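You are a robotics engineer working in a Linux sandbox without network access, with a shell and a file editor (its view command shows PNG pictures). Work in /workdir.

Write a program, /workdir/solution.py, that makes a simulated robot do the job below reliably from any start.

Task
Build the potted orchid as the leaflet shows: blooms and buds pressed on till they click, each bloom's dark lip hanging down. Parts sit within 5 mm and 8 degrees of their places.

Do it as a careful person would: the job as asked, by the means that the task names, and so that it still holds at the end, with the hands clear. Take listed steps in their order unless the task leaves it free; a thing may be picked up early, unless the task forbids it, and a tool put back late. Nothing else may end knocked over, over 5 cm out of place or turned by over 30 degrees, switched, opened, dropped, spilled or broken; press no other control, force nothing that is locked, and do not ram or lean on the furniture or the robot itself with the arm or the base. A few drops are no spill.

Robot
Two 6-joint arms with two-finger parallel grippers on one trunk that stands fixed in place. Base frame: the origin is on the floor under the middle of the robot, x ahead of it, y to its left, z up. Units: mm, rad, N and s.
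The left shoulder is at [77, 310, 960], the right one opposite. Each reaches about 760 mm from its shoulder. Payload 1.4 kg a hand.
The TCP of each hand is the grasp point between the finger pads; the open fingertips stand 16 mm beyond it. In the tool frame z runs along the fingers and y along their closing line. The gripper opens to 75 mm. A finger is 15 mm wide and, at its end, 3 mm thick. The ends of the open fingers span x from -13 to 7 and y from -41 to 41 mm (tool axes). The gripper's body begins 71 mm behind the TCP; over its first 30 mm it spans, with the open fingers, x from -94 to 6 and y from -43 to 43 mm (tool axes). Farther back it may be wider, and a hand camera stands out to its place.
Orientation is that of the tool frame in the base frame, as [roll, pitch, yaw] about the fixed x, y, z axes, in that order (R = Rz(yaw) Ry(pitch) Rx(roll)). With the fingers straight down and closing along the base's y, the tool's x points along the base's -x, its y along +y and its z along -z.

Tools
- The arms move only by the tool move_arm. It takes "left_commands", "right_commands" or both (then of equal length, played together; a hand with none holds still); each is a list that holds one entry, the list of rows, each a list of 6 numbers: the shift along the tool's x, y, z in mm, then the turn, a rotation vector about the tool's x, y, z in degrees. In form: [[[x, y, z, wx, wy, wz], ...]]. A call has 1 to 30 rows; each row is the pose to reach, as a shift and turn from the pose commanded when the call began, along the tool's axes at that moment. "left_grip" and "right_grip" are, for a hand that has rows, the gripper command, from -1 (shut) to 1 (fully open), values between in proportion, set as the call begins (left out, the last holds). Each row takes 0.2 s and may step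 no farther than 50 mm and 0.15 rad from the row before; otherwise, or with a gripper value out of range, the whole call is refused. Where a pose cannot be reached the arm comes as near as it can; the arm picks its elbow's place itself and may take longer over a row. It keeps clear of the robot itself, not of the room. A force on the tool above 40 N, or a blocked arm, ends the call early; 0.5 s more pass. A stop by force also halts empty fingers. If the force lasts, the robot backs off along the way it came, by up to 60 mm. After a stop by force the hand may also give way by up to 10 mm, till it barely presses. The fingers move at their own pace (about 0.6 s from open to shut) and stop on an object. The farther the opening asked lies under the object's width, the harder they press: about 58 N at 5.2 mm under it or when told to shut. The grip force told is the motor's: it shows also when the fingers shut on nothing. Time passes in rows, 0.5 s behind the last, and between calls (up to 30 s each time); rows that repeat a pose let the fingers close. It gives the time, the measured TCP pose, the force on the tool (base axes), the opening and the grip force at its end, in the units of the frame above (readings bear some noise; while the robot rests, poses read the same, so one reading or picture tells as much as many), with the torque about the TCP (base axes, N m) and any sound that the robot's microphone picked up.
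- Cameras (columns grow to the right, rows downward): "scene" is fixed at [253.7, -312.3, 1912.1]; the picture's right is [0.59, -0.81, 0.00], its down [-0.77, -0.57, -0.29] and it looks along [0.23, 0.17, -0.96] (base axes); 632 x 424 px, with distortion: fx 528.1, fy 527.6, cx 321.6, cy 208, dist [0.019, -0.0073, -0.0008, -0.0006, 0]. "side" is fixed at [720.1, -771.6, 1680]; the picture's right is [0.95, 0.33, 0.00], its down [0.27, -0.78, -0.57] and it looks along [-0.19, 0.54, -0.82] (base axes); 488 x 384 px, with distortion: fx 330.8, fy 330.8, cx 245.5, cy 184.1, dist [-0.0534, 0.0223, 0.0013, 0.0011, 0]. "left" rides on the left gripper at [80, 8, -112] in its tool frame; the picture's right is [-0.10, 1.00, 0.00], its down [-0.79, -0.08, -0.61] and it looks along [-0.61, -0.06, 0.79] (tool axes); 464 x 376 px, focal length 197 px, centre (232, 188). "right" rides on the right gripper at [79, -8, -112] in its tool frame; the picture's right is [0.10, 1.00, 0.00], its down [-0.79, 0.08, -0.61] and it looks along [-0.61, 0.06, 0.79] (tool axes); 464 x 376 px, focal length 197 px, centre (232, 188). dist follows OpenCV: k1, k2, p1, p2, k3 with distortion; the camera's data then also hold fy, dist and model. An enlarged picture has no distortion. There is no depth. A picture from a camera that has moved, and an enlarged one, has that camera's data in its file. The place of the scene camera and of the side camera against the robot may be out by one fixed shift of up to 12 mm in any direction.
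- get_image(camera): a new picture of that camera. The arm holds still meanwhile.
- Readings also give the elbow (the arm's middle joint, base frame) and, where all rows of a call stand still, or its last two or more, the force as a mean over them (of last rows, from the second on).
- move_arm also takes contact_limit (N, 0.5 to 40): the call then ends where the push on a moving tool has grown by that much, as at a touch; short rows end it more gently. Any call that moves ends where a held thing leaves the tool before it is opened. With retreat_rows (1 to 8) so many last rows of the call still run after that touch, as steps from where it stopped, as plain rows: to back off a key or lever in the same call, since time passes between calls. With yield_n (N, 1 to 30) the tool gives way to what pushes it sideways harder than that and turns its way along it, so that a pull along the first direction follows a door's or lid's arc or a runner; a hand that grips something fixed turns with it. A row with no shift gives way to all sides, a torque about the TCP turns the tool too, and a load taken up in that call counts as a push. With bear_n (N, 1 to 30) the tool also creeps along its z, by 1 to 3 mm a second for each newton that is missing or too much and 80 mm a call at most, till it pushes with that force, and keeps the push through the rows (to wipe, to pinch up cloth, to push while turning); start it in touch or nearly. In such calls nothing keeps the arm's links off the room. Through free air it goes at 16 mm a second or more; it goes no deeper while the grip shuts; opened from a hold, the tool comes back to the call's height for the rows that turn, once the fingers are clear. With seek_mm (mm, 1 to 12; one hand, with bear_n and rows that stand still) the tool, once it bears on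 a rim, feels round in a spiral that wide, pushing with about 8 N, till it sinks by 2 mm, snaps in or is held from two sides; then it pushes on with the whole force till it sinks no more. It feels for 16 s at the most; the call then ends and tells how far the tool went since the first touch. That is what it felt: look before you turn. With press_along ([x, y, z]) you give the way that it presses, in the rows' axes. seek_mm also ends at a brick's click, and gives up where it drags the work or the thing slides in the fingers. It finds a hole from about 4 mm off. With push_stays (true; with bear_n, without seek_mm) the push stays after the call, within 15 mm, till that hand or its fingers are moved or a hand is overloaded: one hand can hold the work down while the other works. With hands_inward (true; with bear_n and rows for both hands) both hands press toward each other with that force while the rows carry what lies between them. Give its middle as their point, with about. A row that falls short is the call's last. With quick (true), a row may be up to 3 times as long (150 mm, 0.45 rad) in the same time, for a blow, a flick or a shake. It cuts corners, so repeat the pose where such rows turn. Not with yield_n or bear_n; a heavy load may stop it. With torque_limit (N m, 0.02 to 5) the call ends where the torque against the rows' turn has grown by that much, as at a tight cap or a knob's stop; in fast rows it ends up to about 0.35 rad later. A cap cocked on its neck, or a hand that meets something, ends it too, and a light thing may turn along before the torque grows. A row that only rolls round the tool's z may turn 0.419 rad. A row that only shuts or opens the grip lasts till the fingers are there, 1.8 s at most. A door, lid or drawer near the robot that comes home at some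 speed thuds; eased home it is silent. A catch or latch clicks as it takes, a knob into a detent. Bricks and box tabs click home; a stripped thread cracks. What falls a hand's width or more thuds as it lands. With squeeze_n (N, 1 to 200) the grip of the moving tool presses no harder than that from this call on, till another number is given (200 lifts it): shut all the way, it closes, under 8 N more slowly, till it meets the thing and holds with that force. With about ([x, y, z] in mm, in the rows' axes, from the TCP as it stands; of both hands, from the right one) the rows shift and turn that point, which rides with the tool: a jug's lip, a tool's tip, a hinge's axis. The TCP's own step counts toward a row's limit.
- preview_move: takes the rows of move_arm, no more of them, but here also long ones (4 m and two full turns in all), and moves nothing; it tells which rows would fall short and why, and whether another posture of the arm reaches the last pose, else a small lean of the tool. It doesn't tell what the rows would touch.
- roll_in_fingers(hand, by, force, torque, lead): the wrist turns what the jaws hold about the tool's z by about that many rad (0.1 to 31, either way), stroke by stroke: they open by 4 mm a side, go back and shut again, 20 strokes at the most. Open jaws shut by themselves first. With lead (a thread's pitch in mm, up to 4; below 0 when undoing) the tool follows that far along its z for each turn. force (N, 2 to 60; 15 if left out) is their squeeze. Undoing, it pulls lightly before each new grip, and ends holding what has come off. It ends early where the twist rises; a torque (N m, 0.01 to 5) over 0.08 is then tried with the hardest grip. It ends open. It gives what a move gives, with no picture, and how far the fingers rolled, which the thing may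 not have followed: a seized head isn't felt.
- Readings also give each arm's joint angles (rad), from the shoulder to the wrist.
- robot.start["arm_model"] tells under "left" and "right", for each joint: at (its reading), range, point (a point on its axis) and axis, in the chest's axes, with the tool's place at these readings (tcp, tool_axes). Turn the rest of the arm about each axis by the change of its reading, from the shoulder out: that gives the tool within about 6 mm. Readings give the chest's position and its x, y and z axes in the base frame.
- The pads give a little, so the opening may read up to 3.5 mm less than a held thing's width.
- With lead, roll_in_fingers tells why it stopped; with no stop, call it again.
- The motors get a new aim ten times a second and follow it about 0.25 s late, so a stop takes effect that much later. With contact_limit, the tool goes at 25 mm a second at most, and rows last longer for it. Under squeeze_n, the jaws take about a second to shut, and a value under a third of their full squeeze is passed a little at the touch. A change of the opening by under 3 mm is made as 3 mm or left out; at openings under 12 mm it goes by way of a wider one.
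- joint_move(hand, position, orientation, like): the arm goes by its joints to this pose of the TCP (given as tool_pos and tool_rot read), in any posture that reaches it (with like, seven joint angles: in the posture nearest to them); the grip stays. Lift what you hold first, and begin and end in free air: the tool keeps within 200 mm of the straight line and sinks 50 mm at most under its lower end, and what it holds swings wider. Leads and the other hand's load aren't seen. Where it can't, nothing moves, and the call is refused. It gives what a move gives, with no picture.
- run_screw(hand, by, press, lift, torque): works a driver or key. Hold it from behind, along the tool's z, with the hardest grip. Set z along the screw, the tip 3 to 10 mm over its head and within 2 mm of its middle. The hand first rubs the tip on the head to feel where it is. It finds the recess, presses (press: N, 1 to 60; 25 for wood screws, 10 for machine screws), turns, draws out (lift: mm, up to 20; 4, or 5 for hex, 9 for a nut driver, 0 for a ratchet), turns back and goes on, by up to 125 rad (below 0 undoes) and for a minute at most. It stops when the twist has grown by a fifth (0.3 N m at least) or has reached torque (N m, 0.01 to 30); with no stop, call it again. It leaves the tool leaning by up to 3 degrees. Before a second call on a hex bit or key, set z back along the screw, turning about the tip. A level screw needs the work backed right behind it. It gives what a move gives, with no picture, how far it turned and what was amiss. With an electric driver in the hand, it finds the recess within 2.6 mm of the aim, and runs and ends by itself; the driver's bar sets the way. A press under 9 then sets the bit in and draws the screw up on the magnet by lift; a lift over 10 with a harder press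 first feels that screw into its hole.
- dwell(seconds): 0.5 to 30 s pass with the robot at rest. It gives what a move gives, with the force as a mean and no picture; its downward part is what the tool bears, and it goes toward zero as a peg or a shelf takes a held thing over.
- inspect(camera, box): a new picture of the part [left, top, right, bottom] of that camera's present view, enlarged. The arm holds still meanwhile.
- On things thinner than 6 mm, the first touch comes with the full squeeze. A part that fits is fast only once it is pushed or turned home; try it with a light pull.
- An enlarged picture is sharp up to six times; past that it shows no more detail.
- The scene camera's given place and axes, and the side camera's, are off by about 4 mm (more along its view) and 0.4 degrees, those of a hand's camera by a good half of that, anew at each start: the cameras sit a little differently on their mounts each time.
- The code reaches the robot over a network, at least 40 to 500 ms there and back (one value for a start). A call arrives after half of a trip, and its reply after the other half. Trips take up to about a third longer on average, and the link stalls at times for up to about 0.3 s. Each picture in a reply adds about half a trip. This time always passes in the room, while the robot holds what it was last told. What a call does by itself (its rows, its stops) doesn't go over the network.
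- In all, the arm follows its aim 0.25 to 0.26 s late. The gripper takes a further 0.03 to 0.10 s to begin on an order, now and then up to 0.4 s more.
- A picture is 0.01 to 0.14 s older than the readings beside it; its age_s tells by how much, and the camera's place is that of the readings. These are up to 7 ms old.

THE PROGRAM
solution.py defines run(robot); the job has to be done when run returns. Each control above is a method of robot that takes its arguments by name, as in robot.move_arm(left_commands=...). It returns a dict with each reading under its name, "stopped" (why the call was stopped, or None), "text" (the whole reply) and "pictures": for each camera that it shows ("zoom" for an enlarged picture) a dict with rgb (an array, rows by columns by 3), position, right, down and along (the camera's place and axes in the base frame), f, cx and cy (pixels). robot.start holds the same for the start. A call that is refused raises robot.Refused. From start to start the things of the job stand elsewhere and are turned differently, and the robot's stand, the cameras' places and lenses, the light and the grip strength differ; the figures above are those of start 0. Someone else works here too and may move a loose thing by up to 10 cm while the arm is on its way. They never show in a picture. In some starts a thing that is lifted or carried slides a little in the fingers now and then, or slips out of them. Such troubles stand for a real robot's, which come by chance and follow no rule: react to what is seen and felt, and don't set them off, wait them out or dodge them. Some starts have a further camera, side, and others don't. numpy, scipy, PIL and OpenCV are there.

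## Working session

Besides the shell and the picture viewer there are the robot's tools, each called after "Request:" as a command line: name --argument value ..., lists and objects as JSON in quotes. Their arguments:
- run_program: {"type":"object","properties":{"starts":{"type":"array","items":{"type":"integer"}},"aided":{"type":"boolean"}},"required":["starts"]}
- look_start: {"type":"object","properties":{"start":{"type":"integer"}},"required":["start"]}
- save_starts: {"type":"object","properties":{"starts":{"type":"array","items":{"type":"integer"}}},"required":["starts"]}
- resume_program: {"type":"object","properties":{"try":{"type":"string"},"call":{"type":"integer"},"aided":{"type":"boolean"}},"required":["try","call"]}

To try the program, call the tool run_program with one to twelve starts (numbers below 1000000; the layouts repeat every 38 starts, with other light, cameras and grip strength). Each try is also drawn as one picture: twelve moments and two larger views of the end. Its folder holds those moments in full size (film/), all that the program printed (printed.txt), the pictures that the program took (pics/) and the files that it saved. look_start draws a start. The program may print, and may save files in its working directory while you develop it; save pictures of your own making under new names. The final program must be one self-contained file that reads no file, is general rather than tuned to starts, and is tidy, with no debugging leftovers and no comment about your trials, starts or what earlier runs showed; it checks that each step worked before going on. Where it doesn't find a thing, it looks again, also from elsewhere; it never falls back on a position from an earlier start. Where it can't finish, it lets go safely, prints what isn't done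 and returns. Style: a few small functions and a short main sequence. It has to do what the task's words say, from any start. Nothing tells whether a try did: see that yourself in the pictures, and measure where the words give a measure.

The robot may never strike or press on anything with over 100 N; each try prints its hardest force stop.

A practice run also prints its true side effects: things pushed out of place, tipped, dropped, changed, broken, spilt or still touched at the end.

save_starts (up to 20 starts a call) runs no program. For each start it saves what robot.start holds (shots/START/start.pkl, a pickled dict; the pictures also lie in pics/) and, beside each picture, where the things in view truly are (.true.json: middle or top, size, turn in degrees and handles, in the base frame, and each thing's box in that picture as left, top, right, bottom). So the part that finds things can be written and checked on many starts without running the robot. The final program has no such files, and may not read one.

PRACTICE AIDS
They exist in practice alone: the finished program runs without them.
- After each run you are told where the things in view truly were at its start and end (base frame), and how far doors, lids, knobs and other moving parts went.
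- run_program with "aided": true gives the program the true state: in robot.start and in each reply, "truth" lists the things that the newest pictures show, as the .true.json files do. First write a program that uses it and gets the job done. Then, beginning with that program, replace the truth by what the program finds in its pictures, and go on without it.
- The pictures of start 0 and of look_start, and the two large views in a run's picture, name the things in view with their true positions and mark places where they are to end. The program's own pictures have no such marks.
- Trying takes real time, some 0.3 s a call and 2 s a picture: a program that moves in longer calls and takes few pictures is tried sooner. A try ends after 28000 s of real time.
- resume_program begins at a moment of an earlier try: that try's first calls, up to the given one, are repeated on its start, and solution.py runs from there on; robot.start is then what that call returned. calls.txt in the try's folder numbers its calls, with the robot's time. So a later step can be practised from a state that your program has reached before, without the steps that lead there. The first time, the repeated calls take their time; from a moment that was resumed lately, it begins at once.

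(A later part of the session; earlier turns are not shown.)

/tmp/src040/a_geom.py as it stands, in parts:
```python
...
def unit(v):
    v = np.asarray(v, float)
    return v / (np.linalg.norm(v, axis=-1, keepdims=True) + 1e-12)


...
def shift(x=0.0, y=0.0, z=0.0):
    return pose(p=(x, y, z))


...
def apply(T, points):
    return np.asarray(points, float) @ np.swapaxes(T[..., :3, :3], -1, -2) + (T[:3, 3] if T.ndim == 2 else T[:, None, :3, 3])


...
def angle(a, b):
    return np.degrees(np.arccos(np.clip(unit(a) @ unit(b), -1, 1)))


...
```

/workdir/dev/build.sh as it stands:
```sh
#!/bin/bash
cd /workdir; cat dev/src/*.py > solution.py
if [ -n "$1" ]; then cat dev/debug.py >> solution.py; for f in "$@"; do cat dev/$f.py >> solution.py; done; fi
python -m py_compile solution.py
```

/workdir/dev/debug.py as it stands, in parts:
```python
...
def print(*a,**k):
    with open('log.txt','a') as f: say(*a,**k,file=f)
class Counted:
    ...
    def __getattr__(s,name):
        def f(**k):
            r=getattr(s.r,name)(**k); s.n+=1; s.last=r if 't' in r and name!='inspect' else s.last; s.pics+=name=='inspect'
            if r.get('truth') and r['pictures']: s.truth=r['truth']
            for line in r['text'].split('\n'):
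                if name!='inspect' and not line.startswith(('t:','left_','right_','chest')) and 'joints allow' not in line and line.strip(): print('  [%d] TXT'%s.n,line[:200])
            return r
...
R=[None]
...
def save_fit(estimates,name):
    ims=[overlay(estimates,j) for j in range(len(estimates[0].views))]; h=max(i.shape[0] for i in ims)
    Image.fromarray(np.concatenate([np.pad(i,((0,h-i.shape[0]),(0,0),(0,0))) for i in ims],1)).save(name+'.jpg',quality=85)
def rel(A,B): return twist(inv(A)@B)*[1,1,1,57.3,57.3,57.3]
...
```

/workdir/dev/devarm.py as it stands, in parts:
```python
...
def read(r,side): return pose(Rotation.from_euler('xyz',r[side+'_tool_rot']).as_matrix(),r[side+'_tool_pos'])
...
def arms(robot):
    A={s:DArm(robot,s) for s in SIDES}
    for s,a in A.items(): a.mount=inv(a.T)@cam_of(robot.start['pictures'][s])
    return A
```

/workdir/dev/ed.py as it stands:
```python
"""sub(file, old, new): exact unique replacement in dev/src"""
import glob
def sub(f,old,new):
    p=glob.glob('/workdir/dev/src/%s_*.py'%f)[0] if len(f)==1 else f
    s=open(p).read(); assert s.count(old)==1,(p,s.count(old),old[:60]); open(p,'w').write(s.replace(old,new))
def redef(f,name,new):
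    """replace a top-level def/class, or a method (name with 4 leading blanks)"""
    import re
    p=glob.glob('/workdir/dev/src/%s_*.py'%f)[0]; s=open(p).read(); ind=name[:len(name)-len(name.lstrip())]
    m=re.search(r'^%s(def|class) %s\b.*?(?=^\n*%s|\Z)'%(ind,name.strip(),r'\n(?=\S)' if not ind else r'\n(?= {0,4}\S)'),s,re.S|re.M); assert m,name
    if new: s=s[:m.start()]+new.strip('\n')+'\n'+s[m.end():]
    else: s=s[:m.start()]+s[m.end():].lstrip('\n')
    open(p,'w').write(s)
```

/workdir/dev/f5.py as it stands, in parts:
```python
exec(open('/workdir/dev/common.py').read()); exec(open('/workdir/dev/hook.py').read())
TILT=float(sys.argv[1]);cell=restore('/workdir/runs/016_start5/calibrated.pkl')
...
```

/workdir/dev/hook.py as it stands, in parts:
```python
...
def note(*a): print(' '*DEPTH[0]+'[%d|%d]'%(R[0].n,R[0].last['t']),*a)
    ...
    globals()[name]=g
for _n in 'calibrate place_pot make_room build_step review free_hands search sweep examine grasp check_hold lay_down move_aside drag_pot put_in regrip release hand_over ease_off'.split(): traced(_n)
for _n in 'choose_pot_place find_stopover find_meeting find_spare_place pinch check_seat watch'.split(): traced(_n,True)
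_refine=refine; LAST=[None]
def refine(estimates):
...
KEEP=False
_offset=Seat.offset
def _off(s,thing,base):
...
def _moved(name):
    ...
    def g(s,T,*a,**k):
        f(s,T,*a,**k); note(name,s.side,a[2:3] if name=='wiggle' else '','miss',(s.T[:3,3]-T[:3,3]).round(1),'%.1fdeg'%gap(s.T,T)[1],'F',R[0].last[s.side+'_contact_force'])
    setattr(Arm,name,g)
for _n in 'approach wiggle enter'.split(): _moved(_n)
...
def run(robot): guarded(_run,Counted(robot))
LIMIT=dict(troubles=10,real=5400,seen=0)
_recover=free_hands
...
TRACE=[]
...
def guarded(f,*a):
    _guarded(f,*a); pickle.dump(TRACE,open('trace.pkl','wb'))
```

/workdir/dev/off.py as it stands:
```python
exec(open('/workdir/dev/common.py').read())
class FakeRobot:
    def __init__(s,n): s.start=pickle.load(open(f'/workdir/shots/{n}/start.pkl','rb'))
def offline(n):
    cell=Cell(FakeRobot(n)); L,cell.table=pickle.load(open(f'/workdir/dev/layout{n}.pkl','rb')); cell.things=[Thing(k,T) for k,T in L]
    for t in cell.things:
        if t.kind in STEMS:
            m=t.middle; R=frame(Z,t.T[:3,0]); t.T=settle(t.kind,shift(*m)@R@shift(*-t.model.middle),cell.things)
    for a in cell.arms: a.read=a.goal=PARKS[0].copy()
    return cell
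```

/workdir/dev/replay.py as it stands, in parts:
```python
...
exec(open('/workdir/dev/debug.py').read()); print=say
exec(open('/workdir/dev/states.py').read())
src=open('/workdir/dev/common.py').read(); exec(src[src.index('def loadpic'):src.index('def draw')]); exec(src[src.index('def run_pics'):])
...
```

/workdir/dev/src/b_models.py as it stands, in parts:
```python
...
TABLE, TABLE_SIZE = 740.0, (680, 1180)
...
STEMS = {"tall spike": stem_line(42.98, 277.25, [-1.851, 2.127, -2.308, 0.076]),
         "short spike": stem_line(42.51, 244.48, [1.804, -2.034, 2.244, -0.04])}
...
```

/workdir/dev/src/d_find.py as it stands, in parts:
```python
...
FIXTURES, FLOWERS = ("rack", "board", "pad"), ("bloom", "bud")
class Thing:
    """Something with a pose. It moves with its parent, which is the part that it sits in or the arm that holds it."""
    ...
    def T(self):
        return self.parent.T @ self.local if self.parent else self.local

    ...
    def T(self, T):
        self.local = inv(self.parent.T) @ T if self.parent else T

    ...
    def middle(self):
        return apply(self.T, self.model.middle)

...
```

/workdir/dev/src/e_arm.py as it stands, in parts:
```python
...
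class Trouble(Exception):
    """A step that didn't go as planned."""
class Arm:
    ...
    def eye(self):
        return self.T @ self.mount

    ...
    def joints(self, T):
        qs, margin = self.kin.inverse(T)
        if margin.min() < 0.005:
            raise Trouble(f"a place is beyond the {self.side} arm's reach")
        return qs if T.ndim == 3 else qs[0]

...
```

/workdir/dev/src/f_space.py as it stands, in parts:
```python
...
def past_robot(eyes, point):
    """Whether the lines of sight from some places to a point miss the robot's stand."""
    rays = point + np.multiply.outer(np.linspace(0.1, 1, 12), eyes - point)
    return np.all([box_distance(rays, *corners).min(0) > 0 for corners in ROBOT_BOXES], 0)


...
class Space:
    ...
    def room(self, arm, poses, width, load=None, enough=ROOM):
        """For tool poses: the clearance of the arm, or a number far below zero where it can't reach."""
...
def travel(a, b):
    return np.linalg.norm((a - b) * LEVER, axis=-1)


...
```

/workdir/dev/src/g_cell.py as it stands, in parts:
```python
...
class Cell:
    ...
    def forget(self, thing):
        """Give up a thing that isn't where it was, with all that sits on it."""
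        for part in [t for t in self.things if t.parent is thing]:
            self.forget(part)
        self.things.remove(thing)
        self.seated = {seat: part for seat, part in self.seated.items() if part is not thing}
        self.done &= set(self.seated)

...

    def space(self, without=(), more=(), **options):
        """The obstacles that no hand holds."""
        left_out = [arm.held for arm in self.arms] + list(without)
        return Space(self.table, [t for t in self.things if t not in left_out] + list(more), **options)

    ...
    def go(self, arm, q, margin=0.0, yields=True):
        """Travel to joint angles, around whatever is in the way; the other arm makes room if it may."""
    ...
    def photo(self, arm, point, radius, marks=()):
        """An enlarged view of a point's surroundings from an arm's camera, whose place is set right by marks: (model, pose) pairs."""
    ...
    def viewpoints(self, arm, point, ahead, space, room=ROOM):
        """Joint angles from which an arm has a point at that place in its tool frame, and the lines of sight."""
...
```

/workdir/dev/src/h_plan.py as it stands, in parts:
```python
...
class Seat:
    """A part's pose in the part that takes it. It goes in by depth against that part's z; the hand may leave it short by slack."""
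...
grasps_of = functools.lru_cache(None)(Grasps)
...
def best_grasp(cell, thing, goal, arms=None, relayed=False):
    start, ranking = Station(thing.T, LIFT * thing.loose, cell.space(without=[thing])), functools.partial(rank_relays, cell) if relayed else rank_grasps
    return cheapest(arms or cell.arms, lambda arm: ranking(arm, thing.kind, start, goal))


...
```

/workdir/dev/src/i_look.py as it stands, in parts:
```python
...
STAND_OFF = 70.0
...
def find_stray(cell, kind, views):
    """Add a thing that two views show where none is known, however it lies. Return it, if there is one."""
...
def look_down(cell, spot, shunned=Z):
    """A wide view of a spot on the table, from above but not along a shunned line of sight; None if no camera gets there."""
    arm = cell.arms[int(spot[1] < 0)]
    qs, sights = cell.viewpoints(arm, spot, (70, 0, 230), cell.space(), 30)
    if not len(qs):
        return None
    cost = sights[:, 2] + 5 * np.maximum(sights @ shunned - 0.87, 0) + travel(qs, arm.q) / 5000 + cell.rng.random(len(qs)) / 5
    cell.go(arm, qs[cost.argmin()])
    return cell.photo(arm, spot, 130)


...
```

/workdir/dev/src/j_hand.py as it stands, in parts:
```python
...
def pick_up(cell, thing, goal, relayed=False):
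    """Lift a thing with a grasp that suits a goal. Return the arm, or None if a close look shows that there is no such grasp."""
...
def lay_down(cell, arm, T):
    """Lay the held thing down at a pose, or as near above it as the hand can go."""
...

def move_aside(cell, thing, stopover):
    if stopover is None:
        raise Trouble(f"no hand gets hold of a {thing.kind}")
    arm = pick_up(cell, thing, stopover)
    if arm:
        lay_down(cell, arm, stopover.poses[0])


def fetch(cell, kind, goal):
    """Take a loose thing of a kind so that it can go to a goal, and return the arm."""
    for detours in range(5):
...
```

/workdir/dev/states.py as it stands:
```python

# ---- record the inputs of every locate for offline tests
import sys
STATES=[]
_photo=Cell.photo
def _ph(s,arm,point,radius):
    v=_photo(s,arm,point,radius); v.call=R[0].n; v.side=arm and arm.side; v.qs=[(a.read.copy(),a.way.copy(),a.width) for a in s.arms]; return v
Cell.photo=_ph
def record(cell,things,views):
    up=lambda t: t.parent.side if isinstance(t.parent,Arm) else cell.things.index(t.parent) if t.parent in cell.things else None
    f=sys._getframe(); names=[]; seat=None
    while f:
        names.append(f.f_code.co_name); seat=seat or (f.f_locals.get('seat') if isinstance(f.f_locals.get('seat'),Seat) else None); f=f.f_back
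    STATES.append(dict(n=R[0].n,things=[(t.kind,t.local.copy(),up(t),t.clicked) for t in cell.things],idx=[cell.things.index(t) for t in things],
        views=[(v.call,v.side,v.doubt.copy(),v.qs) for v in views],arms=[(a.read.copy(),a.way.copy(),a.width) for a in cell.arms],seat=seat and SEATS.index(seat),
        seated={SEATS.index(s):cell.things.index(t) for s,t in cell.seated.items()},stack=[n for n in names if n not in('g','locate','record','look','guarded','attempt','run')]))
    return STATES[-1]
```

```bash
cd /workdir; cat > /tmp/w8.py <<'E'
exec(open('/workdir/dev/off.py').read())
rows=[]
for n in range(20):
    cell=offline(n)
    for t in cell.things:
        if t.loose:
            p=t.middle if t.kind in FLOWERS else apply(t.T,30*Z if 'leaf' in t.kind else STEMS[t.kind][30])
            r=min(np.hypot(p[0]-60,p[1]-b) for b in (300,-300))
            if r>600:
                c=best_grasp(cell,t,None); rows.append((r,n,t.kind,t.middle.round(),round(angle(t.T[:3,2],Z)),round(c[0],1)))
for r in sorted(rows,key=lambda r:-r[0]): print('%.0f'%r[0],*r[1:])
cell=offline(1); cell.things=[Thing('bloom',np.eye(4))]
for r in range(660,740,10):
    t=cell.things[0]; t.T=shift(60+r,-300,TABLE); c,arm,k=best_grasp(cell,t,None); print(r,round(c,1),round(angle((t.T@grasps_of('bloom').T[k%len(grasps_of('bloom').T)])[:3,2],-Z)),end=' | ')
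E
python /tmp/w8.py; cat /tmp/f11.txt
```

```text
688 1 bloom [697. -39. 751.] 34 inf
664 3 bloom [673.  43. 750.] 0 1.4
662 1 tall spike [711. 308. 759.] 0 1.2
659 15 short spike [ 672. -230.  759.] 0 1.6
659 11 bloom [673. -58. 750.] 0 1.3
645 14 bloom [655.  50. 750.] 0 1.3
641 0 short spike [ 749. -424.  759.] 0 1.9
639 15 bloom [643. -39. 750.] 0 1.2
638 10 tall spike [629. 427. 759.] 0 1.6
631 4 tall spike [729. 417. 759.] 0 1.6
621 2 tall spike [629. 334. 759.] 0 1.2
620 11 tall spike [665. 358. 759.] 0 0.6
619 0 tall spike [620. 241. 759.] 0 1.5
615 0 bloom [ 658. -160.  750.] 0 1.1
606 1 short spike [ 625. -285.  759.] 0 1.0
600 17 tall spike [649. 326. 759.] 0 0.5
660 1.3 54 | 670 1.5 54 | 680 1.7 54 | 690 2.0 54 | 700 2.3 54 | 710 inf 90 | 720 inf 90 | 730 inf 90 | START 0 [633. -44.] [522. -75.] [lle(472,-90) r1.8>563,-323] [sle(487,-25) r1.1>431,-554] | [bbl(658,-160) r1.7>459,211] |  0:r0.3 1:r1.9 2:l0.4 3:r1.1 4:l2.3 5:l1.2 6:l0.5 7:l1.1 8:l0.6 9:r0.9 10:l1.4 11:r3.0 12:[ssp(749,-424) r2.0>640,-370] r0.4 13:l2.8 14:[bbl(433,-376) r0.5>396,121] l0.6 15:[bbl(400,-324) r0.9>395,135] l0.8 16:[bbl(519,-245) r2.0>469,167] l0.6 17:[bbl(469,-590) r0.8>401,205] l0.5 18*:r0.2 time 202
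START 1 [620.  76.] [524. -85.] [lle(472,-32) r2.0>545,-261] [sle(539,-103) r0.6>448,-526] [sle(511,26) r0.3>403,-497] | !! nohold |  0:r0.9 1:r1.2 2:r0.3 3:r1.1 4:l2.4{a71} 5:l1.3 6:l0.2 7:l0.6 8:l0.5 9:l1.3 10:l1.0 11:r1.9 12:r3.1{a95} 13:l2.4 14:[bbl(394,-292) l2.3>479,306] l0.5 15:[bbl(371,-392) r0.4>430,31] l0.1 16:[bbl(578,-499) r1.5>474,210] l0.2 17:!! nohold  18*:l0.6 time 167
```

```bash
cd /workdir; grep -n "TROUBLE\|^build_step:" runs/040_start10/log.txt | grep TROUBLE | cut -c1-150; grep -n -B12 "TROUBLE no hand gets hold" runs/040_start10/log.txt | cut -c1-200 | head -60
```

```text
36:  [100|252] TROUBLE the pot isn't where it was
149: [234|530] TROUBLE a short leaf isn't where it was
156: [259|560] TROUBLE a short leaf isn't where it was
732:  [987|1900] TROUBLE the bud doesn't go in
766:  [1034|2001] TROUBLE the right arm fell short: out of reach
928:  [1237|2316] TROUBLE the short spike doesn't go in
1057:  [1394|2541] TROUBLE the short spike doesn't go in
1367:    [1754|3381] TROUBLE the right arm fell short: stopped in row 1 (right hand): the force on the tool passed its limit at 40 N (the readings are
1591:  [1951|3637] TROUBLE the bloom doesn't go in
1691: [2023|3818] TROUBLE a bud isn't where it was
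1702:  [2035|3831] TROUBLE no hand gets hold of a bud
1690-  [2023|3818] locate False bud 0.00 [ 0.  0.  0. -0. -0.  0.]
1691- [2023|3818] TROUBLE a bud isn't where it was
1692-build_step: a bud isn't where it was
1693-[2023|3818] free_hands
1694-  [2024] TXT stops so far: 1, the hardest at 40 N
1695-  [2025] TXT stops so far: 1, the hardest at 40 N
1696-  [2026] TXT stops so far: 1, the hardest at 40 N
1697-[2026|3831] search
1698-[2035|3831] build_step #18 bud
1699- [2035|3831] find_stopover bud@[510  70 753] S[ 411. -241.  972.]
1700-  [2035|3831] -> [inf] cpu 17.3
1701- [2035|3831] move_aside bud@[510  70 753]
1702:  [2035|3831] TROUBLE no hand gets hold of a bud
```

```bash
cd /workdir; cat > /tmp/e.py <<'E'
exec(open('/workdir/dev/ed.py').read())
redef('i','examine','''
def examine(cell, arm, thing, P=None):
    """Locate a loose thing from aside and then from short of the tool pose P, or from above. Return it as it is found, if it is there."""
    space, focus = cell.space(), apply(P, 9 * Z) if thing.kind in STEMS and P is not None else thing.middle
    for ahead in 110, 180, 260:
        qs, sights = cell.viewpoints(arm, focus, (15, 0, ahead), space)
        if len(qs) > 3:
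            break
    if not len(qs):
        raise Trouble(f"the {arm.side} camera can't get near a {thing.kind}")
    k = (sights[:, 2] if P is None else travel(qs, arm.joints(P)) + 1000 * (sights[:, 2] > -0.6)).argmin()
    end, sight = qs[k], sights[k]
    for last in () if P is None else [P @ shift(-8, 0, -STAND_OFF)]:
        if space.room(arm, last[None], arm.width)[0] > 10 and past_robot((last @ arm.mount)[:3, 3], focus):
            end, sight = arm.joints(last), unit(focus - (last @ arm.mount)[:3, 3])
    cost = 0.3 * travel(qs, arm.q) + travel(qs, end) + 3000 * np.maximum(sights @ sight - 0.83, 0) + 2000 * np.maximum(sights[:, 2] + 0.6, 0)
    views = []
    for q in qs[cost.argmin()], end:
        cell.go(arm, q)
        views.insert(0, cell.photo(arm, focus, min(thing.model.radius + 18, 85)))
    if not locate(cell, [thing], views):
        cell.forget(thing)
        cell.missed.append(thing)
        thing = find_stray(cell, thing.kind, views)
    return thing
''')
redef('j','move_aside','''
def move_aside(cell, thing, stopover):
    """Lay a thing down at a stopover. If none was found, look closely at how it lies."""
    if stopover is None:
        found = examine(cell, cell.nearer(thing.middle), thing)
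        if not found or best_grasp(cell, found, None)[0] == np.inf:
            raise Trouble(f"no hand gets hold of a {thing.kind}")
    elif arm := pick_up(cell, thing, stopover):
        lay_down(cell, arm, stopover.poses[0])
''')
sub('g',"""    def space(self, without""","""    def nearer(self, point):
        return self.arms[int(point[1] < 0)]

    def space(self, without""")
sub('i',"arm = cell.arms[int(spot[1] < 0)]","arm = cell.nearer(spot)")
s=open('dev/hook.py').read()
s=s.replace("f(s,T,*a,**k); note(name,s.side,","r=f(s,T,*a,**k); note(name,s.side,").replace("R[0].last[s.side+'_contact_force'])\n    setattr","R[0].last[s.side+'_contact_force']); return r\n    setattr")
a=s.index('_refine=refine'); b=s.index('_offset=Seat.offset')
s=s[:a]+'''_refine=refine; LAST=[]
def refine(estimates):
    LAST.append(_refine(estimates)); return LAST[-1]
_locate=locate
def locate(cell,things,views):
    before=[t.T for t in things]; name='f%04d'%R[0].n; st=record(cell,things,views); LAST.clear()
    ok=_locate(cell,things,views); same=[e for e in LAST if len(e)==len(things)]
    last=same[-1] if len(things)>1 else next((e for e in same[::-1] if np.allclose(e[0].T,things[0].T)),same[0])
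    save_fit(last,name); st['ok']=ok; st['after']=[t.T for t in things]
    note('locate',ok,*['%s %.2f %s'%(t.kind,e.share,rel(b,t.T).round(1)) for t,e,b in zip(things,last,before)])
    return ok
'''+s[b:]
s=s.replace("pickle.dump(TRACE,open('trace.pkl','wb'))","pickle.dump(TRACE,open('trace.pkl','wb')); pickle.dump(STATES,open('states.pkl','wb'))").replace("troubles=10,real=5400","troubles=14,real=5000")
s=s.replace("'calibrate place_pot","'find_stray calibrate place_pot")
open('dev/hook.py','w').write(s)
s=open('dev/states.py').read().replace("def _ph(s,arm,point,radius):\n    v=_photo(s,arm,point,radius)","def _ph(s,arm,point,radius,marks=()):\n    v=_photo(s,arm,point,radius,marks)"); open('dev/states.py','w').write(s)
s=open('dev/debug.py').read().replace("'joints allow' not in line","'joints allow' not in line and 'stops so far' not in line"); open('dev/debug.py','w').write(s)
E
python /tmp/e.py; dev/build.sh states hook; cat dev/mock.py | head -50; cat /tmp/f11.txt
```

```text
"""Kinematic dry run with blank hand pictures: python dev/mock.py START (scene tiles from runs/013)"""
import sys,pickle,runpy,os,copy,glob,numpy as np
from scipy.spatial.transform import Rotation
g=runpy.run_path('/workdir/solution.py'); globals().update({k:v for k,v in g.items() if not k.startswith('__') and k!='print'})
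class Mock:
    class Refused(Exception): pass
    def __init__(s,n):
        s.start=pickle.load(open(f'/workdir/shots/{n}/start.pkl','rb')); s.K={d:Kinematics(s.start,d) for d in SIDES}; s.n=0; s.w={d:75 for d in SIDES}
        s.T={d:s.K[d].forward(np.array(s.start[d+'_joint angles'])[Kinematics.JOINTS]) for d in SIDES}; s.k=0
        s.tiles=pickle.load(open(glob.glob(f'/workdir/runs/013_start{n}/log.pkl')[0],'rb'))['tiles']
    def r(s,pics={}):
        r={k:v for k,v in s.start.items()}; r['pictures']=pics; r['text']='chest'; s.n+=1
        for d in SIDES: r[d+'_joint angles']=np.insert(s.K[d].inverse(s.T[d])[0][0],2,0).tolist(); r[d+'_width']=s.w[d]; r[d+'_tool_pos']=s.T[d][:3,3].tolist()
        return r
    def move_arm(s,**k):
        for d in SIDES:
            if d+'_commands' in k:
                rows=np.array(k[d+'_commands'][0]); assert len(rows)<=30; T0=P=s.T[d]
                if d+'_grip' in k: s.w[d]=37.5*(1+k[d+'_grip'])
                for row in rows:
                    T=T0@untwist(row*[1,1,1,*[np.pi/180]*3]); a,b=gap(P,T)
                    if a>50 or b>8.59: raise s.Refused(f'step {a} {b}')
                    if s.K[d].inverse(T)[1][0]<0: print('unreachable',d,T[:3,3])
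                    P=T
                s.T[d]=P
        return s.r()
    def inspect(s,camera,box):
        h,w=s.start['pictures'][camera]['rgb'].shape[:2]; assert 0<=box[0]<box[2]<=w and 0<=box[1]<box[3]<=h,box
        if camera=='scene' and box[2]-box[0] in (w//3,w//3+1): s.k+=1; return s.r({'zoom':s.tiles[(s.k-1)%9]})
        return s.r({'zoom':s.start['pictures'][camera]})
os.chdir('/tmp'); m=Mock(sys.argv[1]); g['run'](m); print('ok',m.n,'calls')
START 0 [633. -44.] [522. -75.] [lle(472,-90) r1.8>563,-323] [sle(487,-25) r1.1>431,-554] | [bbl(658,-160) r1.7>459,211] |  0:r0.3 1:r1.9 2:l0.4 3:r1.1 4:l2.3 5:l1.2 6:l0.5 7:l1.1 8:l0.6 9:r0.9 10:l1.4 11:r3.0 12:[ssp(749,-424) r2.0>640,-370] r0.4 13:l2.8 14:[bbl(433,-376) r0.5>396,121] l0.6 15:[bbl(400,-324) r0.9>395,135] l0.8 16:[bbl(519,-245) r2.0>469,167] l0.6 17:[bbl(469,-590) r0.8>401,205] l0.5 18*:r0.2 time 202
START 1 [620.  76.] [524. -85.] [lle(472,-32) r2.0>545,-261] [sle(539,-103) r0.6>448,-526] [sle(511,26) r0.3>403,-497] | !! nohold |  0:r0.9 1:r1.2 2:r0.3 3:r1.1 4:l2.4{a71} 5:l1.3 6:l0.2 7:l0.6 8:l0.5 9:l1.3 10:l1.0 11:r1.9 12:r3.1{a95} 13:l2.4 14:[bbl(394,-292) l2.3>479,306] l0.5 15:[bbl(371,-392) r0.4>430,31] l0.1 16:[bbl(578,-499) r1.5>474,210] l0.2 17:!! nohold  18*:l0.6 time 167
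START 2 [487.  -3.] [434. -75.] [bbl(530,-116) r0.7>365,211] [lle(386,-68) l2.9>516,239] | |  0:r1.8 1:l2.5{a91} 2:[sle(298,-118) l2.4>485,201] l0.6 3:[sle(365,21) r2.6>457,-382] r0.1 4:l2.4{a71} 5:l1.4 6:l1.1 7:l1.5 8:l0.6 9:l1.4 10:l1.3 11:l2.1 12:[ssp(513,-343) r0.5>534,-385] r0.2 13:[bbl(556,117) l0.8>393,252] l1.2 14:[bbl(342,-258) l0.9>448,464] l0.8 15:[bbl(351,-185) l0.8>406,225] l0.1 16:[bbl(309,-339) l2.6>394,328] l0.1 17:[bbl(340,-477) r0.2>343,77] l0.0 time 161
```

```bash
cd /workdir; python -m pyflakes solution.py 2>&1 | head; cp -r dev/src dev/src041
```

```text
python3.13: No module named pyflakes
```

Request:
run_program --starts '[1,0,6,14]'

```text
start 1: the program ran to its end; ended at 3720 s after 1500 calls; force stops 0; side effects: none; picture: runs/041_start1/film.png
truly, at the start (base frame, mm): orchid pot middle [626.0, 75.0, 779.0], turned 91.0 degrees; long orchid leaf middle [475.0, -34.0, 770.0], turned 0.0 degrees; long orchid leaf middle [376.0, -39.0, 750.0], turned 95.0 degrees; short orchid leaf middle [516.0, 24.0, 749.0], turned -3.0 degrees; short orchid leaf middle [545.0, -105.0, 749.0], turned -9.0 degrees; tall flower spike middle [716.0, 307.0, 759.0], turned -68.0 degrees; short flower spike middle [630.0, -287.0, 759.0], turned -131.0 degrees; orchid bloom middle [375.0, 190.0, 749.0], turned 4.0 degrees; orchid bloom middle [517.0, 169.0, 757.0], turned -52.0 degrees; orchid bloom middle [439.0, 239.0, 757.0], turned -107.0 degrees; orchid bloom middle [513.0, 243.0, 757.0], turned -37.0 degrees; orchid bloom middle [366.0, 306.0, 749.0], turned -92.0 degrees; orchid bloom middle [494.0, 517.0, 749.0], turned 102.0 degrees; orchid bud middle [462.0, 359.0, 755.0], turned -93.0 degrees; orchid bloom middle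 [390.0, -185.0, 750.0], turned 136.0 degrees; orchid bloom middle [699.0, -40.0, 749.0], turned 144.0 degrees
truly, at the end (base frame, mm): orchid pot middle [525.0, -74.0, 779.0], turned 86.0 degrees; long orchid leaf middle [518.0, -165.0, 818.0], turned -94.0 degrees; long orchid leaf middle [531.0, 16.0, 818.0], turned 86.0 degrees; short orchid leaf middle [590.0, -79.0, 819.0], turned -4.0 degrees; short orchid leaf middle [460.0, -70.0, 819.0], turned 176.0 degrees; tall flower spike middle [525.0, 30.0, 897.0], turned -94.0 degrees; short flower spike middle [513.0, -169.0, 882.0], turned -94.0 degrees; orchid bloom middle [517.0, 82.0, 1012.0], turned -94.0 degrees; orchid bloom middle [516.0, 58.0, 962.0], turned -94.0 degrees; orchid bloom middle [514.0, 15.0, 936.0], turned -94.0 degrees; orchid bloom middle [512.0, 12.0, 990.0], turned -94.0 degrees; orchid bloom middle [513.0, -19.0, 893.0], turned -94.0 degrees; orchid bloom middle [510.0, -40.0, 943.0], turned -94.0 degrees; orchid bud middle [493.0, -249.0, 964.0], turned 106.0 degrees; orchid bloom middle [506.0, -130.0, 889.0], turned -94.0 degrees; orchid bloom middle [699.0, -40.0, 749.0], turned 144.0 degrees
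ep, seat)
    ~~~~~~~^^^^^^^^^^^^^^^^^^^^^^^^
  File "solution.py", line 2821, in attempt
    return _attempt2(cell,step,*details,**k)
  File "solution.py", line 2804, in attempt
    return _attempt(cell,step,*details,**k)
  File "solution.py", line 2646, in attempt
    free_hands(cell)
    ~~~~~~~~~~^^^^^^
  File "solution.py", line 2816, in free_hands
    if LIMIT['seen']>LIMIT['troubles']: checkpoint(cell,'c_end'); raise RuntimeError('too many troubles')
                                                                  ^^^^^^^^^^^^^^^^^^^^^^^^^^^^^^^^^^^^^^^
RuntimeError: too many troubles

done 18 troubles 15 calls 1500 t 3719.3 pics 564 cpu 625 real 3805

start 0: the program ran to its end; ended at 5409 s after 2323 calls; force stops 0; side effects: orchid leaf0 on the floor; orchid short bud on the floor; picture: runs/041_start0/film.png
truly, at the start (base frame, mm): orchid pot middle [639.0, -36.0, 779.0], turned -156.0 degrees; long orchid leaf middle [475.0, -84.0, 770.0], turned 0.0 degrees; long orchid leaf middle [475.0, 52.0, 770.0], turned 0.0 degrees; short orchid leaf middle [491.0, -18.0, 762.0], turned -173.0 degrees; short orchid leaf middle [455.0, -152.0, 770.0], turned 0.0 degrees; tall flower spike middle [623.0, 249.0, 759.0], turned -41.0 degrees; short flower spike middle [757.0, -422.0, 759.0], turned 12.0 degrees; orchid bloom middle [442.0, 136.0, 757.0], turned -145.0 degrees; orchid bloom middle [524.0, 120.0, 757.0], turned -53.0 degrees; orchid bloom middle [448.0, 467.0, 749.0], turned 9.0 degrees; orchid bloom middle [522.0, 194.0, 757.0], turned -38.0 degrees; orchid bloom middle [375.0, 265.0, 749.0], turned -17.0 degrees; orchid bloom middle [520.0, 268.0, 757.0], turned -133.0 degrees; orchid bud middle [386.0, 159.0, 747.0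], turned 132.0 degrees; orchid bloom middle [665.0, -155.0, 749.0], turned 49.0 degrees; orchid bloom middle [437.0, -374.0, 757.0], turned -2.0 degrees
truly, at the end (base frame, mm): orchid pot middle [533.0, -134.0, 779.0], turned -97.0 degrees; long orchid leaf middle [960.0, -835.0, 15.0], turned -77.0 degrees; long orchid leaf middle [544.0, -43.0, 818.0], turned 83.0 degrees; short orchid leaf middle [469.0, -126.0, 819.0], turned 173.0 degrees; short orchid leaf middle [598.0, -141.0, 819.0], turned -7.0 degrees; tall flower spike middle [539.0, -29.0, 897.0], turned -97.0 degrees; short flower spike middle [519.0, -228.0, 882.0], turned -96.0 degrees; orchid bloom middle [527.0, -45.0, 937.0], turned -97.0 degrees; orchid bloom middle [514.0, -189.0, 890.0], turned -96.0 degrees; orchid bloom middle [524.0, -78.0, 893.0], turned -97.0 degrees; orchid bloom middle [525.0, -47.0, 991.0], turned -97.0 degrees; orchid bloom middle [533.0, 23.0, 1012.0], turned -97.0 degrees; orchid bloom middle [520.0, -99.0, 943.0], turned -97.0 degrees; orchid bud middle [534.0, 62.0, 984.0], turned -100.0 degrees; orchid bloom middle [531.0, -1.0, 962.0], turned -97.0 degrees; orchid bloom middle [511.0, -225.0, 929.0], turned -96.0 degrees
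ep, seat)
    ~~~~~~~^^^^^^^^^^^^^^^^^^^^^^^^
  File "solution.py", line 2821, in attempt
    return _attempt2(cell,step,*details,**k)
  File "solution.py", line 2804, in attempt
    return _attempt(cell,step,*details,**k)
  File "solution.py", line 2646, in attempt
    free_hands(cell)
    ~~~~~~~~~~^^^^^^
  File "solution.py", line 2816, in free_hands
    if LIMIT['seen']>LIMIT['troubles']: checkpoint(cell,'c_end'); raise RuntimeError('too many troubles')
                                                                  ^^^^^^^^^^^^^^^^^^^^^^^^^^^^^^^^^^^^^^^
RuntimeError: too many troubles

done 17 troubles 15 calls 2323 t 5408.1 pics 1002 cpu 752 real 5155

start 6: the program ran to its end; ended at 3187 s after 1397 calls; force stops 0; side effects: none; picture: runs/041_start6/film.png
truly, at the start (base frame, mm): orchid pot middle [588.0, -50.0, 779.0], turned -90.0 degrees; long orchid leaf middle [362.0, -94.0, 750.0], turned 178.0 degrees; long orchid leaf middle [412.0, 57.0, 770.0], turned 3.0 degrees; short orchid leaf middle [474.0, -27.0, 749.0], turned -37.0 degrees; short orchid leaf middle [609.0, -158.0, 749.0], turned -19.0 degrees; tall flower spike middle [573.0, 249.0, 759.0], turned -41.0 degrees; short flower spike middle [564.0, -380.0, 756.0], turned 91.0 degrees; orchid bloom middle [525.0, 46.0, 749.0], turned 109.0 degrees; orchid bloom middle [467.0, 132.0, 757.0], turned -51.0 degrees; orchid bloom middle [322.0, 197.0, 749.0], turned 178.0 degrees; orchid bloom middle [462.0, 206.0, 757.0], turned -36.0 degrees; orchid bloom middle [384.0, 275.0, 757.0], turned -76.0 degrees; orchid bloom middle [457.0, 280.0, 757.0], turned -131.0 degrees; orchid bud middle [492.0, 429.0, 747.0], turned -142.0 degrees; orchid bloom middle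 [409.0, -539.0, 749.0], turned -130.0 degrees; orchid bloom middle [327.0, -252.0, 749.0], turned 20.0 degrees
truly, at the end (base frame, mm): orchid pot middle [490.0, -69.0, 779.0], turned -91.0 degrees; long orchid leaf middle [488.0, -160.0, 818.0], turned -91.0 degrees; long orchid leaf middle [491.0, 22.0, 818.0], turned 89.0 degrees; short orchid leaf middle [425.0, -68.0, 819.0], turned 179.0 degrees; short orchid leaf middle [555.0, -71.0, 819.0], turned -1.0 degrees; tall flower spike middle [485.0, 35.0, 897.0], turned -91.0 degrees; short flower spike middle [482.0, -165.0, 882.0], turned -91.0 degrees; orchid bloom middle [475.0, -15.0, 893.0], turned -91.0 degrees; orchid bloom middle [474.0, -126.0, 889.0], turned -91.0 degrees; orchid bloom middle [473.0, 17.0, 990.0], turned -91.0 degrees; orchid bloom middle [473.0, 87.0, 1012.0], turned -91.0 degrees; orchid bloom middle [474.0, 19.0, 936.0], turned -91.0 degrees; orchid bloom middle [473.0, -35.0, 943.0], turned -91.0 degrees; orchid bud middle [471.0, 126.0, 984.0], turned 91.0 degrees; orchid bloom middle [472.0, -168.0, 982.0], turned -91.0 degrees; orchid bloom middle [473.0, -109.0, 941.0], turned -91.0 degrees
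done 19 troubles 4 calls 1397 t 3187.2 pics 515 cpu 450 real 3383

start 14: the program ran to its end; ended at 3237 s after 1479 calls; force stops 0; side effects: none; picture: runs/041_start14/film.png
truly, at the start (base frame, mm): orchid pot middle [604.0, -64.0, 779.0], turned -179.0 degrees; long orchid leaf middle [460.0, -80.0, 770.0], turned 4.0 degrees; long orchid leaf middle [451.0, 55.0, 770.0], turned 4.0 degrees; short orchid leaf middle [435.0, -14.0, 770.0], turned 4.0 degrees; short orchid leaf middle [612.0, -234.0, 749.0], turned -7.0 degrees; tall flower spike middle [573.0, 249.0, 759.0], turned -41.0 degrees; short flower spike middle [703.0, -487.0, 759.0], turned -41.0 degrees; orchid bloom middle [311.0, 164.0, 749.0], turned -33.0 degrees; orchid bloom middle [463.0, 129.0, 757.0], turned -51.0 degrees; orchid bloom middle [651.0, 47.0, 749.0], turned 147.0 degrees; orchid bloom middle [370.0, 428.0, 749.0], turned 24.0 degrees; orchid bloom middle [380.0, 272.0, 757.0], turned -76.0 degrees; orchid bloom middle [453.0, 277.0, 757.0], turned -131.0 degrees; orchid bud middle [331.0, 356.0, 747.0], turned -54.0 degrees; orchid bloom middle [446.0, -436.0, 757.0], turned 154.0 degrees; orchid bloom middle [447.0, -234.0, 757.0], turned -55.0 degrees
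truly, at the end (base frame, mm): orchid pot middle [519.0, -100.0, 779.0], turned -96.0 degrees; long orchid leaf middle [508.0, -191.0, 818.0], turned -96.0 degrees; long orchid leaf middle [529.0, -10.0, 818.0], turned 84.0 degrees; short orchid leaf middle [583.0, -108.0, 819.0], turned -6.0 degrees; short orchid leaf middle [454.0, -93.0, 819.0], turned 174.0 degrees; tall flower spike middle [523.0, 4.0, 897.0], turned -96.0 degrees; short flower spike middle [502.0, -194.0, 882.0], turned -96.0 degrees; orchid bloom middle [515.0, 32.0, 962.0], turned -96.0 degrees; orchid bloom middle [496.0, -156.0, 889.0], turned -96.0 degrees; orchid bloom middle [510.0, -14.0, 990.0], turned -96.0 degrees; orchid bloom middle [505.0, -65.0, 943.0], turned -96.0 degrees; orchid bloom middle [509.0, -45.0, 893.0], turned -96.0 degrees; orchid bloom middle [511.0, -11.0, 936.0], turned -96.0 degrees; orchid bud middle [518.0, 96.0, 984.0], turned 98.0 degrees; orchid bloom middle [491.0, -191.0, 928.0], turned -96.0 degrees; orchid bloom middle [489.0, -197.0, 982.0], turned -96.0 degrees
done 19 troubles 4 calls 1479 t 3237.4 pics 532 cpu 596 real 3633
```

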